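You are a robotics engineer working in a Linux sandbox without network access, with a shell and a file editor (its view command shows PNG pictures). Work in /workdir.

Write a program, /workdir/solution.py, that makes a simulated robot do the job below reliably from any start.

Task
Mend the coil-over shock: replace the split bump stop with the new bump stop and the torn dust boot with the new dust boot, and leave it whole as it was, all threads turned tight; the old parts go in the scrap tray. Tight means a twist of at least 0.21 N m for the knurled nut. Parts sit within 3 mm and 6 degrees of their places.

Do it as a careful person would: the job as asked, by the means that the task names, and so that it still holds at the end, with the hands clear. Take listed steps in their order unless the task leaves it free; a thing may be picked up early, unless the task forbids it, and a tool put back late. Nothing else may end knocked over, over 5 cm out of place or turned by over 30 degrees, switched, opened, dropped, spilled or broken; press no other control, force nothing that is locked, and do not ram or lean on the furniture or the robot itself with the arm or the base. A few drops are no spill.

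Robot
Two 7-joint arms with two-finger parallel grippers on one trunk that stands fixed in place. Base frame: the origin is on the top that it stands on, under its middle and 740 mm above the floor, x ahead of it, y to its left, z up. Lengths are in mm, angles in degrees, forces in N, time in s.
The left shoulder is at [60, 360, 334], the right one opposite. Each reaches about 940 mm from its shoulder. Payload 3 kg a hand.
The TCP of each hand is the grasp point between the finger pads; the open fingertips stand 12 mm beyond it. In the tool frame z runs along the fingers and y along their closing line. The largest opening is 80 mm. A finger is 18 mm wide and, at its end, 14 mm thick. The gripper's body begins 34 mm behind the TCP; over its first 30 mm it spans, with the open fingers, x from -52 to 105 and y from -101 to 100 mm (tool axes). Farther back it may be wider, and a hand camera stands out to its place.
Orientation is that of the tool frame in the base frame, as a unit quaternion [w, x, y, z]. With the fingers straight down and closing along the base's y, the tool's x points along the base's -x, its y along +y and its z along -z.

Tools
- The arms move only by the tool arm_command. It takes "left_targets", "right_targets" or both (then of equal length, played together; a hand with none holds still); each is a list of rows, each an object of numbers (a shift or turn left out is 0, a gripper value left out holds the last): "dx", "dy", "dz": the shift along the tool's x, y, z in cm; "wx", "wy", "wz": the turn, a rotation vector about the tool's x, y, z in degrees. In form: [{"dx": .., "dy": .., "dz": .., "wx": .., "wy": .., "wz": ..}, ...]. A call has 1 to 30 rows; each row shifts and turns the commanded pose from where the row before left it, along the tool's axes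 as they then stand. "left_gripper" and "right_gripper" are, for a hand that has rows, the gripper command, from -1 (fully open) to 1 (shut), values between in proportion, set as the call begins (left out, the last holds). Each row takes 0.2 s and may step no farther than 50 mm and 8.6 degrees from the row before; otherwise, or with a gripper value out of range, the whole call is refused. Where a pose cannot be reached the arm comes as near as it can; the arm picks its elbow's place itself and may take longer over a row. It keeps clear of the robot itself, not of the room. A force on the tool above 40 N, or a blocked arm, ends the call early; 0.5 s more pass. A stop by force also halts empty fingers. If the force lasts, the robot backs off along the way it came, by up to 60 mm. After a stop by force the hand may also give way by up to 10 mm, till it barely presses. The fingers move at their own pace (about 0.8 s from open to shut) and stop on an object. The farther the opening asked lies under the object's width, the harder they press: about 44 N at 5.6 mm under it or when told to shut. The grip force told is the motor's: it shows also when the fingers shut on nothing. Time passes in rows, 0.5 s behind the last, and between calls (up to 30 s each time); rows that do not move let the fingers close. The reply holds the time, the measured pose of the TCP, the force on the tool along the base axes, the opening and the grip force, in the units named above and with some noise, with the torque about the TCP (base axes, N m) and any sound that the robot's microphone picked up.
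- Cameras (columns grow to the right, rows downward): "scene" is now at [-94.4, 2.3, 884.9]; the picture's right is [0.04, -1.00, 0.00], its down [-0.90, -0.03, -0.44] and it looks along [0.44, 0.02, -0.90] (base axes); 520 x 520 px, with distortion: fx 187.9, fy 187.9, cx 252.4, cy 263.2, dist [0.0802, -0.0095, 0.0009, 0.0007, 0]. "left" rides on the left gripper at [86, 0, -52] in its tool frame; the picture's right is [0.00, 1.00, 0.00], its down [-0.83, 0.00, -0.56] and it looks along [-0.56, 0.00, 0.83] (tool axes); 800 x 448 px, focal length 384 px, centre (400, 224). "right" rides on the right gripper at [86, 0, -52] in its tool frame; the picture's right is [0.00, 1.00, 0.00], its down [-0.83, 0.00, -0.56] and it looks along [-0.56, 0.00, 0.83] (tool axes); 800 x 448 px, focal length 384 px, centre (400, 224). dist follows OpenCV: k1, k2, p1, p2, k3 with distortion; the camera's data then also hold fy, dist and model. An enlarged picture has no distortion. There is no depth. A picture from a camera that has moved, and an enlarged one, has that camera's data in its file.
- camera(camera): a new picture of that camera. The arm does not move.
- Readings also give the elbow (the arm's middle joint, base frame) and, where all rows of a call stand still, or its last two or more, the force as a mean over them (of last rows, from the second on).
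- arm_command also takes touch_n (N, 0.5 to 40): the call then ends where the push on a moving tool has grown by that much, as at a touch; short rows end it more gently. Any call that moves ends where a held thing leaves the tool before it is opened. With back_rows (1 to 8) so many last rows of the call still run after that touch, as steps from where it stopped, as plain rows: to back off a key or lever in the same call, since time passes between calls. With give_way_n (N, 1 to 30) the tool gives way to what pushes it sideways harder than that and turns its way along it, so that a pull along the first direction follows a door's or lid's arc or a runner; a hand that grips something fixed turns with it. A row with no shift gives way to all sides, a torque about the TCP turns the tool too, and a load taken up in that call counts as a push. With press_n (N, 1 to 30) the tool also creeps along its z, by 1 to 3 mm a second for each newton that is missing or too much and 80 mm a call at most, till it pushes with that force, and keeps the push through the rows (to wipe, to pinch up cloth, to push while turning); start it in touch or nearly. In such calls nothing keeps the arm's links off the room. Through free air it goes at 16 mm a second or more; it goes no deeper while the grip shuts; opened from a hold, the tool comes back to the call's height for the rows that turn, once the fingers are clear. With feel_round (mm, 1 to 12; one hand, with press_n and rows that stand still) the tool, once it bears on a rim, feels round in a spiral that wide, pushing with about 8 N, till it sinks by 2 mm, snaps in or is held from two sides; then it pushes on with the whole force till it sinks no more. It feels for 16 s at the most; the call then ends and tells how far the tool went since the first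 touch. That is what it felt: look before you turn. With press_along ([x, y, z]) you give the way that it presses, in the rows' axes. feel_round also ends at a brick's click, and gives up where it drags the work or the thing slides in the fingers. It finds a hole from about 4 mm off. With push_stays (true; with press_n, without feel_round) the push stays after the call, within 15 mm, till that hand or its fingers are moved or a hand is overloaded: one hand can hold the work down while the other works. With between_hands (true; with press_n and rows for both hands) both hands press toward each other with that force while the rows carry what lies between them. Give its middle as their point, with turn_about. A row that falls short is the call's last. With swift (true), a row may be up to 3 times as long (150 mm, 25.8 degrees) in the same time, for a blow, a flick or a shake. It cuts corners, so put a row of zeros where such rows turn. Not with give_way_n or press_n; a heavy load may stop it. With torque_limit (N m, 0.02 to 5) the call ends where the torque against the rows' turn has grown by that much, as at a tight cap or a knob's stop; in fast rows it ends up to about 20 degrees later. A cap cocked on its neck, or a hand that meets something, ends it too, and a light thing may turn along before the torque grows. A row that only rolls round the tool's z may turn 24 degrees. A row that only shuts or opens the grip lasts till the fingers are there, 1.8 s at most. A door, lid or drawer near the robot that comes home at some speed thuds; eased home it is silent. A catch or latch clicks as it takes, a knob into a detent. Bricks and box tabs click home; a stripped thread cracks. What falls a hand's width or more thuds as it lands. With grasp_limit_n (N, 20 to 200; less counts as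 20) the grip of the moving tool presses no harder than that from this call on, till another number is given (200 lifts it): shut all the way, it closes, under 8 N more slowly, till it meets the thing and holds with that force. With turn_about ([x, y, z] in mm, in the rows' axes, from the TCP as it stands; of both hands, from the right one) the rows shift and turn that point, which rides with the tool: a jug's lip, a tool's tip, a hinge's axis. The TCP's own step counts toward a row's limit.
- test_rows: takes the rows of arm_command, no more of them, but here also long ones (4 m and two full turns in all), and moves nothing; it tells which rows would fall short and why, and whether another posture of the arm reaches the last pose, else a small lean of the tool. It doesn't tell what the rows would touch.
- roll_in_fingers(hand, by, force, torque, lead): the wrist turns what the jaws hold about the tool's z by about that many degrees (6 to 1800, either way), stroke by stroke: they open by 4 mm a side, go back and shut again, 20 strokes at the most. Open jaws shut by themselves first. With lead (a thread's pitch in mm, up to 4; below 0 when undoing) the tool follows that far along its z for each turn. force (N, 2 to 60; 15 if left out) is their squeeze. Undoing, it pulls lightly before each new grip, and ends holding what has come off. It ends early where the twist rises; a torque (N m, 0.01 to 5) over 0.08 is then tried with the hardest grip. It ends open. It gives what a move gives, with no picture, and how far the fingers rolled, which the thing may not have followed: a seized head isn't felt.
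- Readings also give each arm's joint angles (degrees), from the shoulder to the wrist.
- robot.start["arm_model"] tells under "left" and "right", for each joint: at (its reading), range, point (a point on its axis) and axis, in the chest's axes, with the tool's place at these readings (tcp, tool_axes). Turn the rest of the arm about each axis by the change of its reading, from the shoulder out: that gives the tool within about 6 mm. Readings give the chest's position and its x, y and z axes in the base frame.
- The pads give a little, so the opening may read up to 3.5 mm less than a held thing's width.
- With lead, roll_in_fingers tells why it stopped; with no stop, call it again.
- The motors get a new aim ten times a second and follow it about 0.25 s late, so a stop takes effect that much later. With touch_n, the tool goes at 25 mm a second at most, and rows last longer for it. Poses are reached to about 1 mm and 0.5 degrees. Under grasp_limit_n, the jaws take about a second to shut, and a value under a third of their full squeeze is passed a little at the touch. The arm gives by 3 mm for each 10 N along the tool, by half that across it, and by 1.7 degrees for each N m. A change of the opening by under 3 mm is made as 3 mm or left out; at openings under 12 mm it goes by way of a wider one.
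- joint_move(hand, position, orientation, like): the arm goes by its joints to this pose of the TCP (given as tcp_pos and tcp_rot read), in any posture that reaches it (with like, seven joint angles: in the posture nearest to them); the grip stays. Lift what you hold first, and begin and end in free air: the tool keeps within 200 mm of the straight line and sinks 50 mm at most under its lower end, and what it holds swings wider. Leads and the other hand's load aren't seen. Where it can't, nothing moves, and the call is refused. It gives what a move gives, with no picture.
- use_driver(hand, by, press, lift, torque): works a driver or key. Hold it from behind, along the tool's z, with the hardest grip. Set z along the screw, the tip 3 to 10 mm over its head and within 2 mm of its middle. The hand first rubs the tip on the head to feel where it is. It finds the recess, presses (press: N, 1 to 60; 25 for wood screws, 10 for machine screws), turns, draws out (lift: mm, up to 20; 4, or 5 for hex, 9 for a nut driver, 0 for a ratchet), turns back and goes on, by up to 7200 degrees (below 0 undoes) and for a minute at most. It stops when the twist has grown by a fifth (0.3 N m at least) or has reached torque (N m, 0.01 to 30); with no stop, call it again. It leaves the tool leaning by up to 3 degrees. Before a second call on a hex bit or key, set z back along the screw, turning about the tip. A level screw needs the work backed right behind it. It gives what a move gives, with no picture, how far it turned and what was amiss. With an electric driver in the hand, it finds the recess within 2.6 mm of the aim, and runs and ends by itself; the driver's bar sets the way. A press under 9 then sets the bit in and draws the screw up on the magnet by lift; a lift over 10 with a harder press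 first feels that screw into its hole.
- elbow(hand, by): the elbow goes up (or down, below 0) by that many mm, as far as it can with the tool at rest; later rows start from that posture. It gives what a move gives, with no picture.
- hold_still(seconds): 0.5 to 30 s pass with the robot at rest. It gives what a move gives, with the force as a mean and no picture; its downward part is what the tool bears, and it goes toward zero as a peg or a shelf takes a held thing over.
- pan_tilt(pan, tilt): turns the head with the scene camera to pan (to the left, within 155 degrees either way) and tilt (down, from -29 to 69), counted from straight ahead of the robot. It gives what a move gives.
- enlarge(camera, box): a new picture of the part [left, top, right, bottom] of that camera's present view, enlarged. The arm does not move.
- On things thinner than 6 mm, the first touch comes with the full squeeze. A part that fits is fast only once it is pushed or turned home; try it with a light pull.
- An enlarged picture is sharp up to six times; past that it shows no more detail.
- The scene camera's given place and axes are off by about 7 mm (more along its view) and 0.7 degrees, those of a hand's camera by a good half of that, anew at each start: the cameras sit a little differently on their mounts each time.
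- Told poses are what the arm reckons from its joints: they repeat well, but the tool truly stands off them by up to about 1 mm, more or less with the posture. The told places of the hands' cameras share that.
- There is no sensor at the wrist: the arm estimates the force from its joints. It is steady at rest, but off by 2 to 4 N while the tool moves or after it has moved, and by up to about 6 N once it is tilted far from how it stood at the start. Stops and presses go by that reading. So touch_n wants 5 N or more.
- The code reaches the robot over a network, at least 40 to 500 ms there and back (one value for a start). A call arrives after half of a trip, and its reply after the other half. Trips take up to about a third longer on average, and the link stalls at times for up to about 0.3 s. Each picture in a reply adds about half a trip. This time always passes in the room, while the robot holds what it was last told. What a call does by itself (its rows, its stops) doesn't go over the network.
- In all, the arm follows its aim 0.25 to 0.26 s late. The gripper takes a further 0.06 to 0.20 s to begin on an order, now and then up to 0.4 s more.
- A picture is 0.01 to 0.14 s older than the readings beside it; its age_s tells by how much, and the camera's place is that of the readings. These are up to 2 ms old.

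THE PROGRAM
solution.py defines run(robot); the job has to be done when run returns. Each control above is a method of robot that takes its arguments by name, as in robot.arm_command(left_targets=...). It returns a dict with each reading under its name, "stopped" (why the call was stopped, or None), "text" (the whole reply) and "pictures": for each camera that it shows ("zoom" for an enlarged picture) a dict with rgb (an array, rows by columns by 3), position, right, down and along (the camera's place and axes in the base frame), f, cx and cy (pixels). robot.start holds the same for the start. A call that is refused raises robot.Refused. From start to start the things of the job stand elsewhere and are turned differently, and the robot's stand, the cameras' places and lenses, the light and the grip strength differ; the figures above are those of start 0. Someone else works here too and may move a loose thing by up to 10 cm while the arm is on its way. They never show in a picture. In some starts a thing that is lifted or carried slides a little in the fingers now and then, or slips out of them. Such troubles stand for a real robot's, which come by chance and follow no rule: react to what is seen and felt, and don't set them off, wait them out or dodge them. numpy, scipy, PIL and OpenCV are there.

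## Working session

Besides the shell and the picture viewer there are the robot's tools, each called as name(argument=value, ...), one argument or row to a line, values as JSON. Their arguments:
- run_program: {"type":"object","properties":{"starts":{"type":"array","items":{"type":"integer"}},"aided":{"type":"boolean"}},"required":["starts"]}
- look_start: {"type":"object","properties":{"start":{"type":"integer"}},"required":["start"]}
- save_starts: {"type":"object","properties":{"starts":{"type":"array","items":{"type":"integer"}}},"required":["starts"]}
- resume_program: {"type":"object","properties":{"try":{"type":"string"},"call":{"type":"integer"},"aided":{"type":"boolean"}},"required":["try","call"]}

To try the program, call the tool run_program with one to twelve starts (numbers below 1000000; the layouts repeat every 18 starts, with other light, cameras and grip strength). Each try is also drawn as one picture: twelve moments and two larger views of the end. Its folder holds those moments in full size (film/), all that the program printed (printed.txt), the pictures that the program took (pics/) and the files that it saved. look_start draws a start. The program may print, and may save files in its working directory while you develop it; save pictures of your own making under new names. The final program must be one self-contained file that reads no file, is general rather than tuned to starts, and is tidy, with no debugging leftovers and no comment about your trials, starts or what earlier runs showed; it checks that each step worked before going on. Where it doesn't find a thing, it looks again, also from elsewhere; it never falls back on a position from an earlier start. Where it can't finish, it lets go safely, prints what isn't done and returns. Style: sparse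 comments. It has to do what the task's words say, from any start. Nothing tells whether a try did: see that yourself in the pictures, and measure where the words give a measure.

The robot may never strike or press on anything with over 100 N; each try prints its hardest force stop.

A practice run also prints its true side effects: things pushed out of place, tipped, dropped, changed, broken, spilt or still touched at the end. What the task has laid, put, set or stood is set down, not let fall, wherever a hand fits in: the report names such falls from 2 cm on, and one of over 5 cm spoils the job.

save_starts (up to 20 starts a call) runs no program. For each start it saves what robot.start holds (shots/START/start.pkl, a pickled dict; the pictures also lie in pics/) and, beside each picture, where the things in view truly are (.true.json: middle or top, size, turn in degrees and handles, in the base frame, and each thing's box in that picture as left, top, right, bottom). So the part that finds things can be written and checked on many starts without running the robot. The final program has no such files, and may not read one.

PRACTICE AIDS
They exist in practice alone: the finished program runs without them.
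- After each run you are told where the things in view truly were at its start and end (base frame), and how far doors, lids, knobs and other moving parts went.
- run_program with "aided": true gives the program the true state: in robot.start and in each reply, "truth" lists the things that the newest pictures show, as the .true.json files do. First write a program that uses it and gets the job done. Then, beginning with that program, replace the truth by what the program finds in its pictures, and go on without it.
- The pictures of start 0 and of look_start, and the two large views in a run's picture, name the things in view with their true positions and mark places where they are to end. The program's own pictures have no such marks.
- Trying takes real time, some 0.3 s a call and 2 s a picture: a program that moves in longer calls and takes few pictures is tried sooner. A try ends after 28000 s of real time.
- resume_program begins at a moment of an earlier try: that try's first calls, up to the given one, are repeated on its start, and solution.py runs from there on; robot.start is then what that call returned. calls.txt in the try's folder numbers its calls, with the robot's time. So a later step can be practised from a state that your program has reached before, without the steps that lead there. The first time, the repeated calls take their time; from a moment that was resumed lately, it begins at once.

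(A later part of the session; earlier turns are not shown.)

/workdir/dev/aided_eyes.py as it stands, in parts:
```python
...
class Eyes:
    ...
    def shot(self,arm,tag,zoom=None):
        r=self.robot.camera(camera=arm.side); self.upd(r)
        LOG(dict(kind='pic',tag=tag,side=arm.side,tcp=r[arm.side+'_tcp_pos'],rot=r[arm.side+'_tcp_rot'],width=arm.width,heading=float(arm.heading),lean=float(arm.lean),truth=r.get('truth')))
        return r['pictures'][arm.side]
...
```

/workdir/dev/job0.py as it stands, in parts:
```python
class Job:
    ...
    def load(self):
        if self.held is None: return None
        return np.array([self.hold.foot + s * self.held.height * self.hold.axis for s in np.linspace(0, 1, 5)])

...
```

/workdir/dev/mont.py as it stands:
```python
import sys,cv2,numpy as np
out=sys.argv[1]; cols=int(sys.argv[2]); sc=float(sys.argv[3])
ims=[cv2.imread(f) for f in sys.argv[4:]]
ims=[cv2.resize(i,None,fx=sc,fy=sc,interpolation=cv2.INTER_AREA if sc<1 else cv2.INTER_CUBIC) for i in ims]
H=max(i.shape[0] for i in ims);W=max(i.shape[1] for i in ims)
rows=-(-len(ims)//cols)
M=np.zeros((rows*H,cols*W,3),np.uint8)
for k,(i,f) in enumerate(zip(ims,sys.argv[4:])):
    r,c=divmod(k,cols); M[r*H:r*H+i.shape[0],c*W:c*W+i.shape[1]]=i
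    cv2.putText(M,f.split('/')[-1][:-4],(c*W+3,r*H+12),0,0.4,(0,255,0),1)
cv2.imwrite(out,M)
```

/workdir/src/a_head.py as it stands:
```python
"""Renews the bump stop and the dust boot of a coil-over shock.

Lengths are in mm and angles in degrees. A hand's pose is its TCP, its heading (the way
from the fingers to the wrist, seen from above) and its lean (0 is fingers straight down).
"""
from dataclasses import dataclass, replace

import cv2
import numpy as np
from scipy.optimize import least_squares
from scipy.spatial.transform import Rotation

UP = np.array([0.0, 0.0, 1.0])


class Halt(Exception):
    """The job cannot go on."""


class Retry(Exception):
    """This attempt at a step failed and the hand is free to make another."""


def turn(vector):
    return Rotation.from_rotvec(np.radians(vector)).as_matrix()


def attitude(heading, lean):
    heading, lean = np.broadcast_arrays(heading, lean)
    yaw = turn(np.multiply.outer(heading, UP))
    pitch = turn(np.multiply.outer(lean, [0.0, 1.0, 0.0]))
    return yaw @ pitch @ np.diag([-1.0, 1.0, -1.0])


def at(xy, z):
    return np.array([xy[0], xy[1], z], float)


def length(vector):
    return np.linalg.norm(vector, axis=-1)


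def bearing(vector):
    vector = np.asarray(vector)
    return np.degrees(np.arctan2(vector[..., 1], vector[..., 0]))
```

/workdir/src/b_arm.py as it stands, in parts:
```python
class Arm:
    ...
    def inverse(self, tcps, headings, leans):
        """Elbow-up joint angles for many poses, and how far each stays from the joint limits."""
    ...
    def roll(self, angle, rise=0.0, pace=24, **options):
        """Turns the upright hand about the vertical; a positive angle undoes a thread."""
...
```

```bash
cd /workdir; sed -i "s/tcp=r\[arm.side+'_tcp_pos'\],rot=r\[arm.side+'_tcp_rot'\]/tcp=arm.tcp,tool=arm.tool/" dev/aided_eyes.py
cat > dev/fake.py <<'E'
"""Kinematic stand-in for dry runs of the logic."""
import pickle,json,glob,sys,os,copy,numpy as np,runpy
from scipy.spatial.transform import Rotation as Rot
class Fake:
    class Refused(Exception): pass
    def __init__(s,n,G):
        s.start=pickle.load(open(f'/workdir/shots/{n}/start.pkl','rb')); s.T={}
        for f in glob.glob(f'/workdir/shots/{n}/pics/*.true.json'):
            for t in json.load(open(f))['things']: s.T[t['name']]=t
        ax=s.T['knurled nut']['centre']
        s.T['split bump stop']=dict(name='split bump stop',centre=[ax[0],ax[1],125],size=[32,32,26],tilt=0,yaw=0)
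        s.T.setdefault('new bump stop',dict(name='new bump stop',centre=[200,-470,13],size=[32,32,26],tilt=0,yaw=0))
        s.start['truth']=list(s.T.values()); s.r={k:v for k,v in s.start.items() if k not in('pictures',)}
        s.p={h:np.array(s.start[h+'_tcp_pos']) for h in('left','right')}
        s.R={h:Rot.from_quat(np.roll(s.start[h+'_tcp_rot'],-1)).as_matrix() for h in s.p}
        s.held={}; s.t=0; s.arms={h:G['Arm'](s,h) for h in s.p}; s.G=G; s.head={h:0. for h in s.p}
    def reply(s):
        r=dict(s.r); r['t']=round(s.t,1); r['truth']=copy.deepcopy(list(s.T.values())); r['text']=''; r['stopped']=None
        for h in s.p:
            r[h+'_tcp_pos']=s.p[h].round(1).tolist(); r[h+'_tcp_rot']=np.roll(Rot.from_matrix(s.R[h]).as_quat(),1).tolist()
            r[h+'_moment']=[0,0,0.45]
        r['pictures']=s.start['pictures']
        return r
    def arm_command(s,**k):
        for h in s.p:
            rows=k.get(h+'_targets')
            if not rows: continue
            assert len(rows)<=30
            g=k.get(h+'_gripper')
            if g is not None:
                w=40*(1-g); s.r[h+'_width']=w
                if h in s.held and w>s.held[h][2]+3: del s.held[h]
                if h not in s.held:
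                    for n,t in s.T.items():
                        if 'centre' in t and n not in('leaflet','scrap tray'):
                            top=np.array(t['centre'])+[0,0,t['size'][2]/2]; wd=43 if 'boot' in n else t['size'][0]
                            d=s.p[h]-top
                            if np.hypot(*d[:2])<5 and (-4<d[2]<9 if 'boot' not in n and 'stop' not in n else -17<d[2]<-4) and w<wd:
                                s.held[h]=(n,np.array(t['centre'])-s.p[h],wd); s.r[h+'_width']=wd; break
            for row in rows:
                d=np.array([row.get(a,0) for a in('dx','dy','dz')])*10; w=np.array([row.get(a,0) for a in('wx','wy','wz')])
                assert np.linalg.norm(d)<=50.01,(d,row)
                assert np.linalg.norm(w)<=8.6 or (not w[:2].any() and abs(w[2])<=24),w
                s.p[h]=s.p[h]+s.R[h]@d; s.R[h]=s.R[h]@Rot.from_rotvec(np.radians(w)).as_matrix(); s.t+=max(0.2,np.linalg.norm(d)/25 if 'touch_n' in k else 0)
                hd=np.degrees(np.arctan2(-s.R[h][0,1],s.R[h][1,1])); s.head[h]+=(hd-s.head[h]+180)%360-180
            lean=np.degrees(np.arctan2(s.R[h][2,0],-s.R[h][2,2]))
            q,sp=s.arms[h].inverse(s.p[h][None],np.array([s.head[h]]),lean)
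            if sp[0]<0: print('   UNREACHABLE',h,s.p[h],s.head[h],lean)
            s.r[h+'_joint angles']=q[0].tolist(); s.t+=0.6
            if h in s.held: s.T[s.held[h][0]]['centre']=(s.p[h]+s.held[h][1]).round(1).tolist()
        return s.reply()
    def camera(s,**k): s.t+=0.3; return s.reply()
    def enlarge(s,**k): s.t+=0.3; return s.reply()
    def hold_still(s,seconds): s.t+=seconds; return s.reply()
if __name__=='__main__':
    os.chdir('/tmp'); G=runpy.run_path(sys.argv[1])
    for n in sys.argv[2:]:
        print('#########',n); G['run'](Fake(int(n),G))
E
cat src/a_head.py src/b_arm.py src/c_plan.py src/d_parts.py dev/harness.py dev/aided_eyes.py dev/job0.py > solution.py; python3 dev/fake.py /workdir/solution.py 1 2>&1 | grep -v "held\|stroke" | cut -c1-200
```

```text
######### 1
== off knurled nut t=7.1 call=5
  aside [ 150. -160.    0.] -65.1700017518289 31.48247896553355
  touched at [ 0.  0. -6.] [0.1 0.  0.1]
  placed {'name': 'knurled nut', 'centre': [150.0, -160.0, 2.0], 'size': [30.0, 30.0, 16.0], 'yaw': -90.0, 'tilt': 0, 'foot_top_z': [180.0, 196.0]}
== off spring top cap t=98.1 call=69
  grip spring top cap 58.0 0.1 [0.1 0.  0.1] at [330.   50.  176.5]
  aside [550. 400.   0.] -65.33408964951676 48.7072405516406
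  touched at [ 0.  0. -6.] [0.1 0.  0.1]
  placed {'name': 'spring top cap', 'centre': [550.0, 400.0, 4.5], 'size': [58.0, 58.0, 21.0], 'yaw': -90.0, 'tilt': 0, 'foot_top_z': [158.0, 179.0]}
== off coil spring t=120.2 call=90
  grip coil spring 58.0 0.1 [0.1 0.  0.1] at [330.  50. 162.]
  boot now {'name': 'torn dust boot', 'centre': [330.0, 50.0, 106.0], 'size': [58.0, 58.0, 87.0], 'yaw': -90.0, 'tilt': 0, 'foot_top_z': [62.0, 149.0]}
  aside [ 270. -300.    0.] -47.34199302858724 31.106861563892792
  touched at [ 0.  0. -6.] [0.1 0.  0.1]
  placed {'name': 'coil spring', 'centre': [270.0, -300.0, 43.0], 'size': [58.0, 58.0, 98.0], 'yaw': -90.0, 'tilt': 0, 'foot_top_z': [65.0, 163.0]}
== off torn dust boot t=146.4 call=111
  grip torn dust boot 43 0.1 [0.1 0.  0.1] at [330.  50. 135.]
  scrap [332.29468215 297.41173466   4.        ] -62.940275764032954 43 28.635386988543065
  touched at [ 0. -0. -6.] [0.1 0.  0.1]
  placed {'name': 'torn dust boot', 'centre': [332.3, 297.4, 41.5], 'size': [58.0, 58.0, 87.0], 'yaw': -90.0, 'tilt': 0, 'foot_top_z': [62.0, 149.0]}
== off split bump stop t=171.8 call=133
  grip split bump stop 32 0.1 [0.1 0.  0.1] at [330.  50. 129.]
  scrap [388.41368488 255.70253264   4.        ] -27.61375167361713 30 9.042939940024226
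  touched at [-0. -0. -6.] [0.1 0.  0.1]
  placed {'name': 'split bump stop', 'centre': [388.4, 255.7, 11.0], 'size': [32, 32, 26], 'tilt': 0, 'yaw': 0}
== on new bump stop t=199.1 call=158
  pick new bump stop left -189.50496537249313 42 22.051298395627995
  grip new bump stop 32.0 0.1 [0.1 0.  0.1] at [264. -68.  19.]
  down [ 0.  0. -5.] [0.1 0.  0.1]
  on {'name': 'new bump stop', 'centre': [330.0, 50.0, 120.0], 'size': [32.0, 32.0, 26.0], 'yaw': 19.0, 'tilt': 0, 'foot_top_z': [0.0, 26.0]}
== on new dust boot t=224.9 call=180
  pick new dust boot left -198.51589406623867 43 32.63085238046633
  grip new dust boot 43 0.1 [0.1 0.  0.1] at [ 314. -150.   73.]
  down [ 0. -0. -5.] [0.1 0.  0.1]
  on {'name': 'new dust boot', 'centre': [330.0, 50.0, 100.5], 'size': [58.0, 58.0, 87.0], 'yaw': -133.0, 'tilt': 0, 'foot_top_z': [0.0, 87.0]}
== on coil spring t=249.6 call=203
  pick coil spring left -47.34199302858724 0 58.74046432861354
  grip coil spring 58.0 0.1 [0.1 0.  0.1] at [ 270. -300.   97.]
  down [ 0.  0. -5.] [0.1 0.  0.1]
  on {'name': 'coil spring', 'centre': [330.0, 50.0, 109.0], 'size': [58.0, 58.0, 98.0], 'yaw': -90.0, 'tilt': 0, 'foot_top_z': [65.0, 163.0]}
== on spring top cap t=276.6 call=225
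  pick spring top cap left -65.33408964951676 0 48.7072405516406
  grip spring top cap 58.0 0.1 [0.1 0.  0.1] at [550.  400.   18.5]
  down [ 0.  0. -5.] [0.1 0.  0.1]
  on {'name': 'spring top cap', 'centre': [330.0, 50.0, 163.5], 'size': [58.0, 58.0, 21.0], 'yaw': -90.0, 'tilt': 0, 'foot_top_z': [158.0, 179.0]}
== on knurled nut t=299.1 call=247
  pick knurled nut left -65.1700017518289 0 31.738663245653044
  grip knurled nut 30.0 0.1 [0.1 0.  0.1] at [ 150.  -160.    13.5]
  nut touch [330.   50.  202.5] [0.1 0.  0.1]
  started [330.   50.  202.5] [0.1 0.  0.1]
  twists [0.45, 0.45, 0.45, 0.45]
real 4.789688587188721 sim 429.4
```

run_program(
  starts=[1,2,3,4],
  aided=true,
)

```text
start 1: the program ran to its end; ended at 227 s after 151 calls; force stops 0; side effects: none; picture: runs/023_start1/film.png
truly, at the start (base frame, mm): new bump stop middle [264.0, -68.0, 13.0], turned 19.0 degrees; new dust boot middle [314.0, -150.0, 44.0], turned -133.0 degrees; coil spring middle [330.0, 50.0, 114.0], turned -90.0 degrees; spring top cap middle [330.0, 50.0, 169.0], turned -90.0 degrees; knurled nut middle [330.0, 50.0, 188.0], turned -90.0 degrees; torn dust boot middle [330.0, 50.0, 106.0], turned -90.0 degrees; w scrap top [348.0, 247.0, 4.0], turned -110.0 degrees; leaflet middle [599.0, -57.0, 133.0], turned -94.0 degrees
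truly, at the end (base frame, mm): new bump stop middle [264.0, -68.0, 13.0], turned 19.0 degrees; new dust boot middle [314.0, -150.0, 44.0], turned -133.0 degrees; coil spring middle [270.0, -301.0, 52.0], turned -74.0 degrees; spring top cap middle [550.0, 400.0, 11.0], turned -84.0 degrees; knurled nut middle [150.0, -161.0, 8.0], turned -50.0 degrees; split bump stop middle [330.0, 50.0, 125.0], turned -90.0 degrees; torn dust boot middle [270.0, -301.0, 44.0], turned -74.0 degrees; w scrap top [348.0, 247.0, 4.0], turned -110.0 degrees
2]
  placed {'name': 'spring top cap', 'centre': [550.0, 400.0, 11.0], 'size': [58.0, 58.0, 21.0], 'yaw': -84.0, 'tilt': 0, 'foot_top_z': [0.0, 21.0]}
== off coil spring t=176.0 call=114
  grip coil spring 58.1 24.3 [ 1.8 -1.5  1.1] at [330.   50.1 161.7]
  held gripped [ 0.  -0.1  0.3] tilt 0 w 58.1
  held lifted [-0.4 -0.2  0.4] tilt 0 w 58.1
  boot now {'name': 'torn dust boot', 'centre': [330.0, 50.0, 242.0], 'size': [58.0, 58.0, 87.0], 'yaw': -90.0, 'tilt': 0, 'foot_top_z': [199.0, 286.0]}
  aside [ 270. -300.    0.] -47.34199302858724 31.106861563892792
  held over table [-0.4  0.4 -1. ] tilt 0 w 58.1
  held near table [ 0.1 -0.2 -0.4] tilt 0 w 58.1
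   [132] stop: stopped in row 1 (left hand): the force on the tool changed by as much as was asked; the c
  touched at [ 0.1 -0.6  2.4] [ 0.6 -2.  -3. ]
  placed {'name': 'coil spring', 'centre': [270.0, -301.0, 52.0], 'size': [58.0, 58.0, 98.0], 'yaw': -74.0, 'tilt': 0, 'foot_top_z': [3.0, 101.0]}
== off torn dust boot t=205.0 call=135
  grip torn dust boot 30.6 19.6 [-0.6 -2.5  3.9] at [329.4  49.6 134.7]
  LOST torn dust boot {'name': 'torn dust boot', 'centre': [270.0, -301.0, 44.0], 'size': [58.0, 58.0, 87.0], 'yaw': -74.0, 'tilt': 0, 'foot_top_z': [0.0, 87.0]}
RETRY [329.4  49.6 134.7] 30.6
{'new bump stop': {'name': 'new bump stop', 'centre': [264.0, -68.0, 13.0], 'size': [32.0, 32.0, 26.0], 'yaw': 19.0, 'tilt': 0, 'foot_top_z': [0.0, 26.0]}, 'new dust boot': {'name': 'new dust boot', 'centre': [314.0, -150.0, 44.0], 'size': [58.0, 58.0, 87.0], 'yaw': -133.0, 'tilt': 0, 'foot_top_z': [0.0, 87.0]}, 'coil spring': {'name': 'coil spring', 'centre': [270.0, -301.0, 52.0], 'size': [58.0, 58.0, 98.0], 'yaw': -74.0, 'tilt': 0, 'foot_top_z': [3.0, 101.0]}, 'spring top cap': {'name': 'spring top cap', 'centre': [550.0, 400.0, 11.0], 'size': [58.0, 58.0, 21.0], 'yaw': -84.0, 'tilt': 0, 'foot_top_z': [0.0, 21.0]}, 'knurled nut': {'name': 'knurled nut', 'centre': [150.0, -161.0, 8.0], 'size': [30.0, 30.0, 16.0], 'yaw': -50.0, 'tilt': 0, 'foot_top_z': [0.0, 16.0]}, 'split bump stop': {'name': 'split bump stop', 'centre': [330.0, 50.0, 125.0], 'size': [32.0, 32.0, 26.0], 'yaw': -90.0, 'tilt': 0, 'foot_top_z': [112.0, 138.0]}, 'torn dust boot': {'name': 'torn dust boot', 'centre': [270.0, -301.0, 44.0], 'size': [58.0, 58.0, 87.0], 'yaw': -74.0, 'tilt': 0, 'foot_top_z': [0.0, 87.0]}, 'w scrap': {'name': 'w scrap', 'top': [348.0, 247.0, 4.0], 'size': [164.0, 144.0], 'yaw': -110.0}}
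real 330.5497691631317 sim 226.8

start 2: the program ran to its end; ended at 282 s after 153 calls; force stops 0; side effects: none; picture: runs/023_start2/film.png
truly, at the start (base frame, mm): new bump stop middle [294.0, -158.0, 13.0], turned -107.0 degrees; new dust boot middle [258.0, -394.0, 44.0], turned 56.0 degrees; coil spring middle [230.0, -50.0, 114.0], turned -90.0 degrees; spring top cap middle [230.0, -50.0, 169.0], turned -90.0 degrees; knurled nut middle [230.0, -50.0, 188.0], turned -90.0 degrees; w scrap top [327.0, 198.0, 4.0], turned -57.0 degrees; leaflet middle [469.0, -224.0, 133.0], turned -83.0 degrees
truly, at the end (base frame, mm): new bump stop middle [294.0, -158.0, 13.0], turned -107.0 degrees; new dust boot middle [258.0, -394.0, 44.0], turned 56.0 degrees; coil spring middle [470.0, 379.0, 52.0], turned -90.0 degrees; spring top cap middle [231.0, -260.0, 11.0], turned 123.0 degrees; knurled nut middle [550.0, 240.0, 8.0], turned 66.0 degrees; split bump stop middle [230.0, -50.0, 125.0], turned -92.0 degrees; torn dust boot middle [470.0, 380.0, 44.0], turned -90.0 degrees; w scrap top [327.0, 198.0, 4.0], turned -57.0 degrees
 -1.1]
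  placed {'name': 'spring top cap', 'centre': [231.0, -260.0, 11.0], 'size': [58.0, 58.0, 21.0], 'yaw': 123.0, 'tilt': 0, 'foot_top_z': [0.0, 21.0]}
== off coil spring t=215.5 call=116
  grip coil spring 57.8 22.9 [ 0.3  1.3 -0.4] at [230.1 -50.6 162.4]
  held gripped [-0.1  0.6 -0.4] tilt 0 w 57.8
  held lifted [-0.1  0.1 -0.5] tilt 0 w 57.8
  boot now {'name': 'torn dust boot', 'centre': [229.0, -49.0, 242.0], 'size': [58.0, 58.0, 87.0], 'yaw': -90.0, 'tilt': 0, 'foot_top_z': [199.0, 286.0]}
  aside [470. 380.   0.] -112.22191572544429 39.61913243112423
  held over table [-0.2  1.1 -0.5] tilt 0 w 57.8
  held near table [-0.3  0.2 -0.5] tilt 0 w 57.8
   [134] stop: stopped in row 1 (left hand): the force on the tool changed by as much as was asked; the c
  touched at [-0.2 -0.5  3. ] [-0.7  1.6 -4.1]
  placed {'name': 'coil spring', 'centre': [470.0, 379.0, 52.0], 'size': [58.0, 58.0, 98.0], 'yaw': -90.0, 'tilt': 0, 'foot_top_z': [3.0, 101.0]}
== off torn dust boot t=251.6 call=137
  grip torn dust boot 30.8 23.4 [-0.6  1.3  1.4] at [230.  -50.5 134.9]
  LOST torn dust boot {'name': 'torn dust boot', 'centre': [470.0, 380.0, 44.0], 'size': [58.0, 58.0, 87.0], 'yaw': -90.0, 'tilt': 0, 'foot_top_z': [0.0, 87.0]}
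RETRY [230.  -50.5 134.9] 30.8
{'new bump stop': {'name': 'new bump stop', 'centre': [294.0, -158.0, 13.0], 'size': [32.0, 32.0, 26.0], 'yaw': -107.0, 'tilt': 0, 'foot_top_z': [0.0, 26.0]}, 'new dust boot': {'name': 'new dust boot', 'centre': [258.0, -394.0, 44.0], 'size': [58.0, 58.0, 87.0], 'yaw': 56.0, 'tilt': 0, 'foot_top_z': [0.0, 87.0]}, 'coil spring': {'name': 'coil spring', 'centre': [470.0, 379.0, 52.0], 'size': [58.0, 58.0, 98.0], 'yaw': -90.0, 'tilt': 0, 'foot_top_z': [3.0, 101.0]}, 'spring top cap': {'name': 'spring top cap', 'centre': [231.0, -260.0, 11.0], 'size': [58.0, 58.0, 21.0], 'yaw': 123.0, 'tilt': 0, 'foot_top_z': [0.0, 21.0]}, 'knurled nut': {'name': 'knurled nut', 'centre': [550.0, 240.0, 8.0], 'size': [30.0, 30.0, 16.0], 'yaw': 66.0, 'tilt': 0, 'foot_top_z': [0.0, 16.0]}, 'split bump stop': {'name': 'split bump stop', 'centre': [230.0, -50.0, 125.0], 'size': [32.0, 32.0, 26.0], 'yaw': -92.0, 'tilt': 0, 'foot_top_z': [112.0, 138.0]}, 'torn dust boot': {'name': 'torn dust boot', 'centre': [470.0, 380.0, 44.0], 'size': [58.0, 58.0, 87.0], 'yaw': -90.0, 'tilt': 0, 'foot_top_z': [0.0, 87.0]}, 'w scrap': {'name': 'w scrap', 'top': [327.0, 198.0, 4.0], 'size': [164.0, 144.0], 'yaw': -57.0}}
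real 388.60793948173523 sim 281.4

start 3: the program ran to its end; ended at 217 s after 151 calls; force stops 0; side effects: none; picture: runs/023_start3/film.png
truly, at the start (base frame, mm): new bump stop middle [277.0, -269.0, 13.0], turned -158.0 degrees; new dust boot middle [132.0, -65.0, 44.0], turned -141.0 degrees; coil spring middle [330.0, 0.0, 114.0], turned -90.0 degrees; spring top cap middle [330.0, 0.0, 169.0], turned -90.0 degrees; knurled nut middle [330.0, 0.0, 188.0], turned -90.0 degrees; torn dust boot middle [330.0, 0.0, 106.0], turned -90.0 degrees; w scrap top [296.0, 263.0, 4.0], turned -102.0 degrees; leaflet middle [587.0, -244.0, 133.0], turned -84.0 degrees
truly, at the end (base frame, mm): new bump stop middle [277.0, -269.0, 13.0], turned -158.0 degrees; new dust boot middle [132.0, -65.0, 44.0], turned -141.0 degrees; coil spring middle [330.0, -160.0, 52.0], turned -99.0 degrees; spring top cap middle [510.0, 260.0, 11.0], turned -87.0 degrees; knurled nut middle [510.0, 99.0, 8.0], turned 69.0 degrees; split bump stop middle [330.0, 0.0, 125.0], turned -90.0 degrees; torn dust boot middle [330.0, -160.0, 44.0], turned -99.0 degrees; w scrap top [296.0, 263.0, 4.0], turned -102.0 degrees
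ced {'name': 'spring top cap', 'centre': [510.0, 260.0, 11.0], 'size': [58.0, 58.0, 21.0], 'yaw': -87.0, 'tilt': 0, 'foot_top_z': [0.0, 21.0]}
== off coil spring t=168.1 call=114
  grip coil spring 56.6 21.6 [ 1.6  0.6 -1.2] at [329.9  -0.4 161.8]
  held gripped [0.1 0.4 0.2] tilt 0 w 56.6
  held lifted [ 0.6  0.8 -0.4] tilt 0 w 56.6
  boot now {'name': 'torn dust boot', 'centre': [331.0, 0.0, 243.0], 'size': [58.0, 58.0, 87.0], 'yaw': -89.0, 'tilt': 0, 'foot_top_z': [199.0, 287.0]}
  aside [ 330. -160.    0.] 37.44423485295523 48.04002787816722
  held over table [0.5 0.2 0.5] tilt 0 w 56.6
  held near table [ 0.7  0.6 -0.3] tilt 0 w 56.6
   [132] stop: stopped in row 1 (left hand): the force on the tool changed by as much as was asked; the c
  touched at [0.5 0.4 2.1] [ 1.4  0.4 -1.9]
  placed {'name': 'coil spring', 'centre': [330.0, -160.0, 52.0], 'size': [58.0, 58.0, 98.0], 'yaw': -99.0, 'tilt': 0, 'foot_top_z': [3.0, 101.0]}
== off torn dust boot t=195.6 call=135
  grip torn dust boot 30.0 23.5 [0.4 2.2 0.3] at [3.300e+02 2.000e-01 1.345e+02]
  LOST torn dust boot {'name': 'torn dust boot', 'centre': [330.0, -160.0, 44.0], 'size': [58.0, 58.0, 87.0], 'yaw': -99.0, 'tilt': 0, 'foot_top_z': [0.0, 87.0]}
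RETRY [3.300e+02 2.000e-01 1.345e+02] 30.0
{'new bump stop': {'name': 'new bump stop', 'centre': [277.0, -269.0, 13.0], 'size': [32.0, 32.0, 26.0], 'yaw': -158.0, 'tilt': 0, 'foot_top_z': [0.0, 26.0]}, 'new dust boot': {'name': 'new dust boot', 'centre': [132.0, -65.0, 44.0], 'size': [58.0, 58.0, 87.0], 'yaw': -141.0, 'tilt': 0, 'foot_top_z': [0.0, 87.0]}, 'coil spring': {'name': 'coil spring', 'centre': [330.0, -160.0, 52.0], 'size': [58.0, 58.0, 98.0], 'yaw': -99.0, 'tilt': 0, 'foot_top_z': [3.0, 101.0]}, 'spring top cap': {'name': 'spring top cap', 'centre': [510.0, 260.0, 11.0], 'size': [58.0, 58.0, 21.0], 'yaw': -87.0, 'tilt': 0, 'foot_top_z': [0.0, 21.0]}, 'knurled nut': {'name': 'knurled nut', 'centre': [510.0, 99.0, 8.0], 'size': [30.0, 30.0, 16.0], 'yaw': 69.0, 'tilt': 0, 'foot_top_z': [0.0, 16.0]}, 'split bump stop': {'name': 'split bump stop', 'centre': [330.0, 0.0, 125.0], 'size': [32.0, 32.0, 26.0], 'yaw': -90.0, 'tilt': 0, 'foot_top_z': [112.0, 138.0]}, 'torn dust boot': {'name': 'torn dust boot', 'centre': [330.0, -160.0, 44.0], 'size': [58.0, 58.0, 87.0], 'yaw': -99.0, 'tilt': 0, 'foot_top_z': [0.0, 87.0]}, 'w scrap': {'name': 'w scrap', 'top': [296.0, 263.0, 4.0], 'size': [164.0, 144.0], 'yaw': -102.0}}
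real 322.69253182411194 sim 217.1

start 4: the program ran to its end; ended at 611 s after 378 calls; force stops 0; side effects: none; picture: runs/023_start4/film.png
truly, at the start (base frame, mm): new bump stop middle [457.0, 63.0, 13.0], turned 19.0 degrees; new dust boot middle [278.0, -192.0, 44.0], turned -31.0 degrees; coil spring middle [330.0, 0.0, 114.0], turned -90.0 degrees; spring top cap middle [330.0, 0.0, 169.0], turned -90.0 degrees; knurled nut middle [330.0, 0.0, 188.0], turned -90.0 degrees; torn dust boot middle [330.0, 0.0, 106.0], turned -90.0 degrees; w scrap top [433.0, 284.0, 4.0], turned -120.0 degrees; leaflet middle [601.0, -142.0, 133.0], turned -90.0 degrees; scrap tray middle [433.0, 284.0, 18.0], turned -120.0 degrees
truly, at the end (base frame, mm): new dust boot middle [331.0, 0.0, 106.0], turned -30.0 degrees; coil spring middle [330.0, -1.0, 114.0], turned -89.0 degrees; spring top cap middle [330.0, 0.0, 168.0], turned -94.0 degrees; knurled nut middle [330.0, 0.0, 187.0], turned -53.0 degrees; split bump stop middle [476.0, 284.0, 17.0], turned -55.0 degrees; torn dust boot middle [426.0, 336.0, 48.0], turned -127.0 degrees; w scrap top [433.0, 284.0, 4.0], turned -120.0 degrees
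ipped [-0.2  0.6  0. ] tilt 0 w 56.4
  held lifted [-0.7  0.1  0.3] tilt 0 w 56.4
  held over rod [-0.2  0.1  0.1] tilt 0 w 56.4
  held at rod [0.5 0.7 0.7] tilt 0 w 56.4
   [262] stop: stopped in row 3 (left hand): the force on the tool changed by as much as was asked; the c
  down [ 1.  -0.5  0. ] [ 1.3 -0.2 -1. ]
  on {'name': 'coil spring', 'centre': [330.0, -1.0, 114.0], 'size': [58.0, 58.0, 98.0], 'yaw': -89.0, 'tilt': 0, 'foot_top_z': [65.0, 163.0]}
== on spring top cap t=434.9 call=266
  pick spring top cap left -45.163946397872365 0 30.12173847637247
  grip spring top cap 56.1 27.0 [ 0.5 -0.2  0.4] at [ 1.902e+02 -1.000e-01  1.880e+01]
  held gripped [0.8 0.1 0.2] tilt 0 w 56.1
  held lifted [ 1.1 -0.5  0.1] tilt 0 w 56.1
  held over rod [-0.1 -0.5  0.4] tilt 0 w 56.1
  held at rod [ 0.1  0.4 -0.2] tilt 0 w 56.1
   [284] stop: stopped in row 1 (left hand): the force on the tool changed by as much as was asked; the c
  down [ 0.1 -0.2 -0.2] [-0.4  0.6  1.5]
  on {'name': 'spring top cap', 'centre': [330.0, -1.0, 169.0], 'size': [58.0, 58.0, 21.0], 'yaw': -93.0, 'tilt': 0, 'foot_top_z': [158.0, 179.0]}
== on knurled nut t=462.0 call=288
  pick knurled nut left -79.39403581574214 0 31.4654705265081
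  grip knurled nut 29.1 22.9 [1.7 0.9 0.5] at [ 150.3 -118.9   13. ]
  held gripped [ 0.7 -0.1  0.5] tilt 0 w 29.1
  held lifted [ 0.1 -0.3  0.3] tilt 0 w 29.1
  held over rod [1.1 1.5 0.6] tilt 0 w 29.1
  held at rod [0.6 1.2 0.7] tilt 0 w 29.1
   [306] stop: stopped in row 1 (left hand): the force on the tool changed by as much as was asked; the c
  nut touch [329.2  -1.3 201.6] [0.9 0.7 1. ]
  started [330.4  -1.5 200.2] [2.8 0.5 5.8]
  stroke 0 [ 3.298e+02 -2.000e-01  1.988e+02] -243 0.24 [ 1.4 -4.3 -0.1] [330.0, 0.0, 195.0]
  stroke 1 [ 3.298e+02 -2.000e-01  1.967e+02] -243 0.24 [0.7 0.8 0.5] [330.0, 0.0, 194.0]
  stroke 2 [329.9  -0.4 195.3] -243 0.0 [ 0.3 -0.4 -0.1] [330.0, 0.0, 193.0]
  stroke 3 [329.7  -0.  194. ] -243 0.09 [-1.4  1.4  2.1] [330.0, 0.0, 192.0]
  stroke 4 [ 3.297e+02 -2.000e-01  1.927e+02] -243 0.14 [1.1 2.  4.4] [330.0, 0.0, 190.0]
  stroke 5 [ 3.300e+02 -3.000e-01  1.911e+02] -243 0.27 [ 0.6  0.9 -0.4] [330.0, 0.0, 189.0]
   [356] stop: stopped in row 15 (left hand): the torque grew by the amount asked; the commanded pose is 
  stroke 6 [ 3.297e+02 -3.000e-01  1.909e+02] -216 0.09 [-0.1 -0.3  1.1] [330.0, 0.0, 188.0]
  twists [0.06, 0.09, 0.07, 0.24, 0.33, 0.03, 0.07, 0.08, 0.36, 0.35, 0.6, 0.76]
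real 796.3001477718353 sim 610.0
```

```bash
cd /workdir; ls runs/023_start1; cat runs/023_start4/printed.txt | cut -c1-170 | head -90; cat > dev/lg.py <<'E'
import json,sys,numpy as np
run=sys.argv[1]; a,b=int(sys.argv[2]),int(sys.argv[3]); names=sys.argv[4:]
for l in open(f'/workdir/runs/{run}/log.jsonl'):
    d=json.loads(l)
    if not a<=d['call']<=b: continue
    if d['kind']=='pic': print('      pic',d['tag']); continue
    if d['name'] in('camera','enlarge') : continue
    h='right' if 'right_targets' in d['args'] else 'left'
    print(d['call'],d['t'],d['name'][:4],{k.replace('left_','').replace('right_',''):(round(v,2) if isinstance(v,float) else v) for k,v in d['args'].items()},d[h+'_tcp_pos'],d[h+'_contact_force'],d[h+'_width'],(d['stopped'] or '')[:70],[(t['centre'],t['tilt']) for t in d['truth'] or [] if any(n in t['name'] for n in names)])
E
python3 dev/lg.py 023_start1 114 126 coil torn;  python3 dev/lg.py 023_start4 114 128 coil torn
```

```text
calls.txt
film
film.png
log.jsonl
pics
printed.txt
solution.py
== off knurled nut t=8.1 call=5
  stroke 0 [3.306e+02 2.000e-01 1.947e+02] rise 0.1 [ 2.3 -3.6 -7.3] 29.7 [330.0, 0.0, 188.0]
  stroke 1 [ 3.301e+02 -2.000e-01  1.958e+02] rise 0.0 [ 0.5 -3.5 -5.8] 29.7 [330.0, 0.0, 189.0]
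  stroke 2 [330.   -0.5 196.7] rise 0.0 [ 2.1 -4.2 -8. ] 29.1 [330.0, 0.0, 190.0]
  stroke 3 [ 3.303e+02 -2.000e-01  1.984e+02] rise 0.0 [ 2.4 -5.4 -5.8] 30.0 [330.0, 0.0, 191.0]
  stroke 4 [329.4  -1.2 199.6] rise 0.0 [-1.7 -4.8 -4.9] 29.1 [330.0, 0.0, 193.0]
  stroke 5 [3.306e+02 1.000e-01 2.010e+02] rise 0.0 [ 4.9 -3.4 -7.3] 29.7 [330.0, 0.0, 194.0]
  stroke 6 [330.3  -0.  202. ] rise 0.0 [ 3.1 -4.7 -7.2] 30.0 [330.0, 0.0, 195.0]
  stroke 7 [330.1   0.4 206.4] rise 2.8 [ 0.5  2.  -1.5] 29.1 [330.0, 0.0, 196.0]
  held off [-0.1 -0.4 -0.9] tilt 0 w 29.1
  held lifted [-0.9 -0.5 -0.1] tilt 0 w 29.1
  aside [ 150. -120.    0.] -79.39403581574214 31.4654705265081
  held over table [-0.4  1.9 -0.2] tilt 0 w 29.1
  held near table [-0.3  1.5 -0.6] tilt 0 w 29.1
   [90] stop: stopped in row 1 (left hand): the force on the tool changed by as much as was asked; the c
  touched at [-0.3  0.3 -0.4] [1.  1.4 0.1]
  placed {'name': 'knurled nut', 'centre': [150.0, -119.0, 8.0], 'size': [30.0, 30.0, 16.0], 'yaw': -64.0, 'tilt': 0, 'foot_top_z': [0.0, 16.0]}
== off spring top cap t=161.7 call=93
  grip spring top cap 56.4 27.0 [-0.5 -0.7  0.7] at [ 3.302e+02 -2.000e-01  1.762e+02]
  held gripped [-0.2  0.2  0.8] tilt 0 w 56.4
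  held lifted [ 0.6 -0.1 -0.4] tilt 0 w 56.4
  aside [190.   0.   0.] -45.163946397872365 30.12173847637247
  held over table [ 0.4 -0.3  0.7] tilt 0 w 56.4
  held near table [0.  0.5 0.3] tilt 0 w 56.4
   [111] stop: stopped in row 1 (left hand): the force on the tool changed by as much as was asked; the c
  touched at [ 0.1 -1.  -0.7] [0.3 1.  3.1]
  placed {'name': 'spring top cap', 'centre': [190.0, 0.0, 11.0], 'size': [58.0, 58.0, 21.0], 'yaw': -58.0, 'tilt': 0, 'foot_top_z': [0.0, 21.0]}
== off coil spring t=188.6 call=114
  grip coil spring 56.7 24.1 [-1.2  0.5  0.1] at [3.292e+02 3.000e-01 1.615e+02]
  held gripped [ 0.8 -0.3  0.5] tilt 0 w 56.7
  held lifted [ 1.  -0.3  0.4] tilt 0 w 56.7
  boot now {'name': 'torn dust boot', 'centre': [330.0, 0.0, 242.0], 'size': [58.0, 58.0, 87.0], 'yaw': -90.0, 'tilt': 0, 'foot_top_z': [199.0, 286.0]}
  aside [550. 480.   0.] -41.24754672345038 75.0058297883383
   [126] heard: thud
  held over table [ 0.  -0.1 -0.1] tilt 0 w 56.7
  held near table [-0.2 -0.6  0.1] tilt 0 w 56.7
   [132] stop: stopped in row 1 (left hand): the force on the tool changed by as much as was asked; the c
  touched at [ 0.8  0.6 -0.3] [-0.2  1.2 -1.2]
  placed {'name': 'coil spring', 'centre': [551.0, 480.0, 49.0], 'size': [58.0, 58.0, 98.0], 'yaw': -88.0, 'tilt': 0, 'foot_top_z': [0.0, 98.0]}
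== off torn dust boot t=221.7 call=135
  grip torn dust boot 42.0 24.0 [-0.7  0.2  1.9] at [3.296e+02 3.000e-01 1.355e+02]
  held gripped [ 1.4 -0.3  0. ] tilt 0 w 42.0
  held lifted [ 1.8 -0.7 -0.5] tilt 0 w 44.1
  scrap [426.28718708 336.37306696   4.        ] -73.7072717747263 43 28.732894495795627
  held over tray [-0.2 -0.9 -0.2] tilt 0 w 44.1
  held near tray [-0.5 -1.  -0.1] tilt 0 w 44.1
   [154] stop: stopped in row 1 (left hand): the force on the tool changed by as much as was asked; the c
  touched at [-0.5 -0.4  0.3] [0.8 0.3 1.2]
  placed {'name': 'torn dust boot', 'centre': [426.0, 336.0, 48.0], 'size': [58.0, 58.0, 87.0], 'yaw': -127.0, 'tilt': 0, 'foot_top_z': [4.0, 91.0]}
== off split bump stop t=257.1 call=157
  grip split bump stop 29.4 23.3 [0.7 0.7 1.6] at [3.299e+02 2.000e-01 1.294e+02]
  held gripped [ 0.1 -0.2 -0.4] tilt 0 w 29.4
  held lifted [0.  0.2 0.1] tilt 0 w 30.6
  scrap [474.31088913 285.55255888   4.        ] -40.202564346961196 30 9.042939940024233
  held over tray [0.5 0.1 0.5] tilt 12 w 30.6
  held near tray [ 0.5 -0.2  0.4] tilt 12 w 30.6
   [176] stop: stopped in row 1 (left hand): the force on the tool changed by as much as was asked; the c
  touched at [ 0.4 -0.4  2.5] [-0.1  0.   0.5]
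  placed {'name': 'split bump stop', 'centre': [476.0, 284.0, 17.0], 'size': [32.0, 32.0, 26.0], 'yaw': -55.0, 'tilt': 0, 'foot_top_z': [4.0, 30.0]}
== on new bump stop t=294.0 call=182
  pick new bump stop right 111.81652976694487 42 12.618226813253651
  grip new bump stop 27.6 17.6 [-0.4 -0.8  1.5] at [457.1  63.8  18.4]
  held gripped [ 0.9 -0.8  0.6] tilt 1 w 27.6
  held lifted [ 0.9 -0.9  1.1] tilt 0 w 27.3
  held over rod [ 1.7 -0.7  0.6] tilt 0 w 27.3
  held at rod [ 1.1 -1.2  0.7] tilt 0 w 27.3
   [213] stop: stopped in row 2 (right hand): the force on the tool changed by as much as was asked; the 
  down [-0.2  0.6 42.1] [-2.  -1.4 -0.6]
   [215] stop: stopped in row 5 (right hand): it sank and bears again, or is held from two sides; the com
  felt [-0.1 -0.5 -0.1] [-1.1 -1.9  0.4]
  on {'name': 'new bump stop', 'centre': [330.0, 0.0, 125.0], 'size': [32.0, 32.0, 26.0], 'yaw': 16.0, 'tilt': 0, 'foot_top_z': [112.0, 138.0]}
== on new dust boot t=359.0 call=219
  pick new dust boot left -13.46209582312163 43 74.1827364358965
  grip new dust boot 42.0 1.0 [-0.6 -1.   2.7] at [ 277.6 -191.5   73.7]
  held gripped [ 1.4  0.5 -0.2] tilt 0 w 42.0
  held lifted [ 0.9 -0.1 -1. ] tilt 0 w 42.0
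  held over rod [ 1.4 -0.9 -0.8] tilt 0 w 42.0
  held at rod [ 0.2 -0.1 -0.3] tilt 0 w 42.0
   [240] stop: stopped in row 5 (left hand): the force on the tool changed by as much as was asked; the c
  down [-0.1 -0.4 -1.4] [-0.1 -0.1  1.2]
  on {'name': 'new dust boot', 'centre': [330.0, 0.0, 106.0], 'size': [58.0, 58.0, 87.0], 'yaw': -30.0, 'tilt': 0, 'foot_top_z': [62.0, 149.0]}
== on coil spring t=401.1 call=244
  pick coil spring left -41.24754672345038 0 74.99142649040533
  grip coil spring 56.4 22.7 [0.2 0.6 1.4] at [551.2 479.4  97. ]
  held gripped [-0.2  0.6  0. ] tilt 0 w 56.4
  held lifted [-0.7  0.1  0.3] tilt 0 w 56.4
  held over rod [-0.2  0.1  0.1] tilt 0 w 56.4
  held at rod [0.5 0.7 0.7] tilt 0 w 56.4
   [262] stop: stopped in row 3 (left hand): the force on the tool changed by as much as was asked; the c
  down [ 1.  -0.5  0. ] [ 1.3 -0.2 -1. ]
      pic placed:spring top cap
115 177.3 arm_ {'targets': 1, 'gripper': -0.95} [550.0, 399.3, 65.6] [1.4, 0.2, -1.5] 75.5  [([330.0, 50.0, 114.0], 0), ([330.0, 50.0, 106.0], 0)]
116 179.0 arm_ {'targets': 5} [550.2, 400.0, 224.4] [1.7, -1.4, -1.4] 75.5  [([330.0, 50.0, 114.0], 0), ([330.0, 50.0, 106.0], 0)]
117 182.1 arm_ {'targets': 12} [329.1, 50.5, 225.5] [1.5, -0.1, -1.4] 75.5  [([330.0, 50.0, 114.0], 0), ([330.0, 50.0, 106.0], 0)]
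118 183.0 arm_ {'targets': 1} [330.3, 50.1, 214.6] [1.7, -0.6, 0.4] 75.5  [([330.0, 50.0, 114.0], 0), ([330.0, 50.0, 106.0], 0)]
      pic onshock:coil spring
120 184.2 arm_ {'targets': 1} [329.8, 50.0, 181.9] [2.0, -3.1, 1.4] 75.5  [([330.0, 50.0, 114.0], 0), ([330.0, 50.0, 106.0], 0)]
121 185.7 arm_ {'targets': 1, 'touch_n': 8} [330.1, 50.0, 162.1] [1.7, -1.5, 1.1] 75.5  [([330.0, 50.0, 114.0], 0), ([330.0, 50.0, 106.0], 0)]
122 187.4 arm_ {'targets': 1, 'grasp_limit_n': 25, 'gripper': 1.0} [330.0, 50.1, 161.7] [1.8, -1.5, 1.1] 58.1  [([330.0, 50.0, 114.0], 0), ([330.0, 50.0, 105.0], 0)]
      pic gripped:coil spring
124 193.9 arm_ {'targets': 5, 'touch_n': 12} [330.4, 50.2, 298.6] [0.7, 0.2, -4.9] 58.1  [([330.0, 50.0, 251.0], 0), ([330.0, 50.0, 242.0], 0)]
      pic lifted:coil spring
126 195.2 arm_ {'targets': 1} [330.4, 50.5, 308.3] [-1.4, -0.9, -4.4] 58.1  [([330.0, 50.0, 260.0], 0), ([330.0, 50.0, 252.0], 0)]
      pic placed:spring top cap
115 190.7 arm_ {'targets': 1, 'gripper': -0.95} [189.8, -0.9, 66.3] [0.4, 1.1, -1.6] 78.0  [([330.0, 0.0, 114.0], 0), ([330.0, 0.0, 106.0], 0)]
116 192.5 arm_ {'targets': 5} [190.0, -0.2, 224.1] [-0.6, 1.1, -0.1] 78.0  [([330.0, 0.0, 114.0], 0), ([330.0, 0.0, 106.0], 0)]
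117 194.3 arm_ {'targets': 5} [330.6, 0.3, 223.8] [0.5, 1.1, 0.8] 78.0  [([330.0, 0.0, 114.0], 0), ([330.0, 0.0, 106.0], 0)]
118 195.4 arm_ {'targets': 1} [329.8, -0.0, 214.7] [0.8, 0.1, 1.8] 78.0  [([330.0, 0.0, 114.0], 0), ([330.0, 0.0, 106.0], 0)]
      pic onshock:coil spring
120 196.9 arm_ {'targets': 1} [330.0, -0.4, 182.4] [0.8, -0.8, 2.3] 78.0  [([330.0, 0.0, 114.0], 0), ([330.0, 0.0, 106.0], 0)]
121 198.5 arm_ {'targets': 1, 'touch_n': 8} [329.6, 0.3, 162.2] [0.6, 1.0, 1.6] 78.0  [([330.0, 0.0, 114.0], 0), ([330.0, 0.0, 106.0], 0)]
122 200.6 arm_ {'targets': 1, 'grasp_limit_n': 25, 'gripper': 1.0} [329.2, 0.3, 161.5] [-1.2, 0.5, 0.1] 56.7  [([330.0, 0.0, 114.0], 0), ([330.0, 0.0, 105.0], 0)]
      pic gripped:coil spring
124 207.4 arm_ {'targets': 5, 'touch_n': 12} [329.0, 0.3, 298.6] [-1.6, 0.6, -3.3] 56.7  [([330.0, 0.0, 251.0], 0), ([330.0, 0.0, 242.0], 0)]
      pic lifted:coil spring
126 209.1 arm_ {'targets': 1} [329.4, 0.6, 308.6] [-0.1, 0.5, -2.6] 56.7  [([330.0, 0.0, 261.0], 0), ([329.0, -1.0, 144.0], 2)]
127 213.1 arm_ {'targets': 15} [550.1, 480.4, 308.5] [0.0, 2.1, -1.0] 56.7  [([550.0, 480.0, 261.0], 0), ([331.0, -1.0, 106.0], 0)]
128 214.3 arm_ {'targets': 2} [550.0, 480.1, 227.1] [-0.5, 0.5, -2.3] 56.7  [([550.0, 480.0, 179.0], 0), ([331.0, -1.0, 106.0], 0)]
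```

```bash
cd /workdir; cat runs/009_start0/printed.txt | cut -c1-150 | tail -32; echo; head -24 runs/010_start0/printed.txt | cut -c1-150; tail -32 runs/010_start0/solution.py | head -14; python3 dev/mont.py /tmp/m.png 2 1 runs/023_start1/pics/12[35]_left.png runs/023_start1/pics/119_left.png runs/023_start1/pics/134_left.png
```

```text
   T torn dust boot [280.0, -50.0, 106.0] -90.0 0 [62.0, 149.0]
move left [280. -50. 186.] -> [280.3 -49.7 187.2] F [0.5, -1.7, -3.5] w 57.5 
   T coil spring [280.0, -50.0, 114.0] -90.0 0 [65.0, 163.0]
   T spring top cap [280.0, -49.0, 179.0] -90.0 0 [169.0, 190.0]
   T torn dust boot [280.0, -50.0, 106.0] -90.0 0 [62.0, 149.0]
move left [280. -50. 200.] -> [279.8 -50.1 200.1] F [-0.6, 1.0, -2.5] w 57.5 
   T coil spring [280.0, -50.0, 114.0] -90.0 0 [65.0, 163.0]
   T spring top cap [279.0, -50.0, 192.0] -89.0 0 [181.0, 202.0]
   T torn dust boot [280.0, -50.0, 106.0] -90.0 0 [62.0, 149.0]
move left [280. -50. 240.] -> [279.5 -50.2 239.9] F [-1.3, 0.7, -3.1] w 57.5 
move left [380.  30. 240.] -> [379.9  31.  239.5] F [-2.0, 0.0, -1.7] w 57.5 
move left [380.  30.  35.] -> [380.9  30.   35.1] F [-1.3, 0.0, -1.3] w 57.5 
move left [380.  30.  12.] -> [380.3  29.7  18.1] F [-0.6, 0.6, -0.7] w 57.5 stopped in row 5 (left hand): the force on the tool changed by as much as
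   T spring top cap [380.0, 30.0, 11.0] -89.0 0 [0.0, 21.0]
grip left 80 -> 79.7 0.0 [-1.3, 1.1, -0.8] None
move left [380.  30. 240.] -> [379.1  30.3 239.4] F [-1.0, 0.5, -1.4] w 79.7 
   T spring top cap [379.0, 31.0, 11.0] -89.0 0 [0.0, 21.0]
move left [280. -50. 240.] -> [281.1 -51.1 239.9] F [-0.6, 1.3, -1.0] w 79.7 
move left [280. -50. 185.] -> [279.9 -49.4 184.4] F [-0.7, -0.1, -0.5] w 79.7 
move left [280. -50. 162.] -> [279.7 -50.3 162.5] F [-1.7, 0.2, 0.7] w 79.7 
grip left 0 -> 58.2 22.2 [-1.1, 0.4, 0.4] None
   T coil spring [280.0, -50.0, 114.0] -90.0 0 [65.0, 163.0]
move left [280. -50. 165.] -> [280.3 -50.  163.7] F [-1.6, -0.2, -3.8] w 58.2 
   T coil spring [280.0, -49.0, 115.0] -90.0 1 [66.0, 165.0]
   T torn dust boot [280.0, -49.0, 106.0] -90.0 0 [63.0, 150.0]
move left [280. -50. 170.] -> [280.  -50.1 171.5] F [-0.8, 1.0, -3.8] w 58.2 
   T coil spring [280.0, -50.0, 123.0] -90.0 1 [73.0, 172.0]
   T torn dust boot [281.0, -49.0, 106.0] -89.0 0 [62.0, 149.0]
move left [280. -50. 180.] -> [280.  -49.8 180.1] F [-0.1, 1.1, -4.2] w 58.2 
   T coil spring [280.0, -49.0, 131.0] -90.0 1 [82.0, 181.0]
   T torn dust boot [281.0, -49.0, 106.0] -89.0 0 [62.0, 149.0]
real 35.835012912750244 sim 241.0

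move left [280. -50. 220.] -> [279.7 -50.8 219.3] F [-1.0, 0.0, -3.7] w 58.2 
   T coil spring [279.0, -50.0, 171.0] -90.0 1 [121.0, 220.0]
   T torn dust boot [281.0, -49.0, 106.0] -89.0 0 [62.0, 149.0]
move left [280. -50. 260.] -> [280.4 -48.8 260.3] F [-1.0, -0.1, -4.7] w 58.2 
   T coil spring [280.0, -48.0, 212.0] -90.0 1 [162.0, 261.0]
   T torn dust boot [281.0, -49.0, 106.0] -89.0 0 [62.0, 149.0]
move left [280. -50. 305.] -> [279.6 -49.9 305. ] F [-1.2, 0.5, -4.6] w 58.2 
   T coil spring [280.0, -49.0, 257.0] -90.0 1 [207.0, 306.0]
   T torn dust boot [281.0, -49.0, 106.0] -89.0 0 [62.0, 149.0]
move left [440.  60. 305.] -> [438.8  59.8 305.2] F [-1.3, 0.5, -3.6] w 58.2 
move left [440.  60. 115.] -> [441.2  60.3 115.3] F [-1.5, -0.1, -3.2] w 58.2 
move left [440.  60.  90.] -> [441.   60.6  98. ] F [-0.3, 1.2, -2.9] w 58.2 stopped in row 6 (left hand): the force on the tool changed by as much as
   T coil spring [440.0, 61.0, 49.0] -90.0 1 [0.0, 99.0]
grip left 80 -> 79.9 0.0 [-0.3, 1.7, -0.9] None
move left [440.  60. 260.] -> [439.6  59.7 260.3] F [-1.2, -0.4, -1.4] w 79.9 
   T coil spring [439.0, 61.0, 49.0] -90.0 0 [0.0, 98.0]
move left [280. -50. 260.] -> [279.7 -50.9 258.7] F [-0.1, 1.2, -0.4] w 79.9 
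move left [280. -50. 260.] -> [281.7 -50.1 260.2] F [-2.1, -1.0, -1.3] w 79.9 
[33.3, 22.6, 34.3, 103.1, -12.0, 103.8, 3.0]
move left [296.9 -96.5 184.5] -> [296.  -96.5 184.6] F [-1.8, 1.0, -0.8] w 79.9 
[38.5, 37.0, 31.6, 93.4, -16.9, 100.8, 6.3]
move left [280. -50. 135.] -> [279.9 -50.4 134.9] F [-2.0, -1.4, -1.4] w 79.9 
grip left 0 -> 43.1 22.9 [-1.8, -1.4, -1.1] None
   T split bump stop [280.0, -50.0, 125.0] -90.0 0 [112.0, 138.0]
    print(' | '.join(l for l in L if not l.startswith((o,'chest','head')) and 'elbow' not in l and 'joint' not in l and 'mean' not in l), '| STOP',r['stopped'])
def run(robot):
    t0=time.time()
    b=Bot(robot)
    S=np.array([280,-50,0.])
    def look(h,P,half=60):
        pic=robot.camera(camera=h)['pictures'][h]
        z=zoom_at(b,h,pic,P,half)
    R=tool_R(-30,0); h='left'
    for z in (220,260,305):
        r=b.move(h,S+[0,0,z],R,step=10); show(r,'coil','torn')
    if truth(r,'torn dust boot') and truth(r,'torn dust boot')['centre'][2]>110: return
    C=np.array([190,60,0.])
    C=np.array([440,60,0.])[ WARN:0@0.008] global loadsave.cpp:275 findDecoder imread_('runs/023_start1/pics/12[35]_left.png'): can't open/read file: check file path/integrity
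[ WARN:0@0.008] global loadsave.cpp:275 findDecoder imread_('runs/023_start1/pics/119_left.png'): can't open/read file: check file path/integrity
[ WARN:0@0.008] global loadsave.cpp:275 findDecoder imread_('runs/023_start1/pics/134_left.png'): can't open/read file: check file path/integrity
Traceback (most recent call last):
  File "/workdir/dev/mont.py", line 4, in <module>
    ims=[cv2.resize(i,None,fx=sc,fy=sc,interpolation=cv2.INTER_AREA if sc<1 else cv2.INTER_CUBIC) for i in ims]
         ~~~~~~~~~~^^^^^^^^^^^^^^^^^^^^^^^^^^^^^^^^^^^^^^^^^^^^^^^^^^^^^^^^^^^^^^^^^^^^^^^^^^^^^^
cv2.error: OpenCV(4.12.0) /io/opencv/modules/imgproc/src/resize.cpp:4208: error: (-215:Assertion failed) !ssize.empty() in function 'resize'
```

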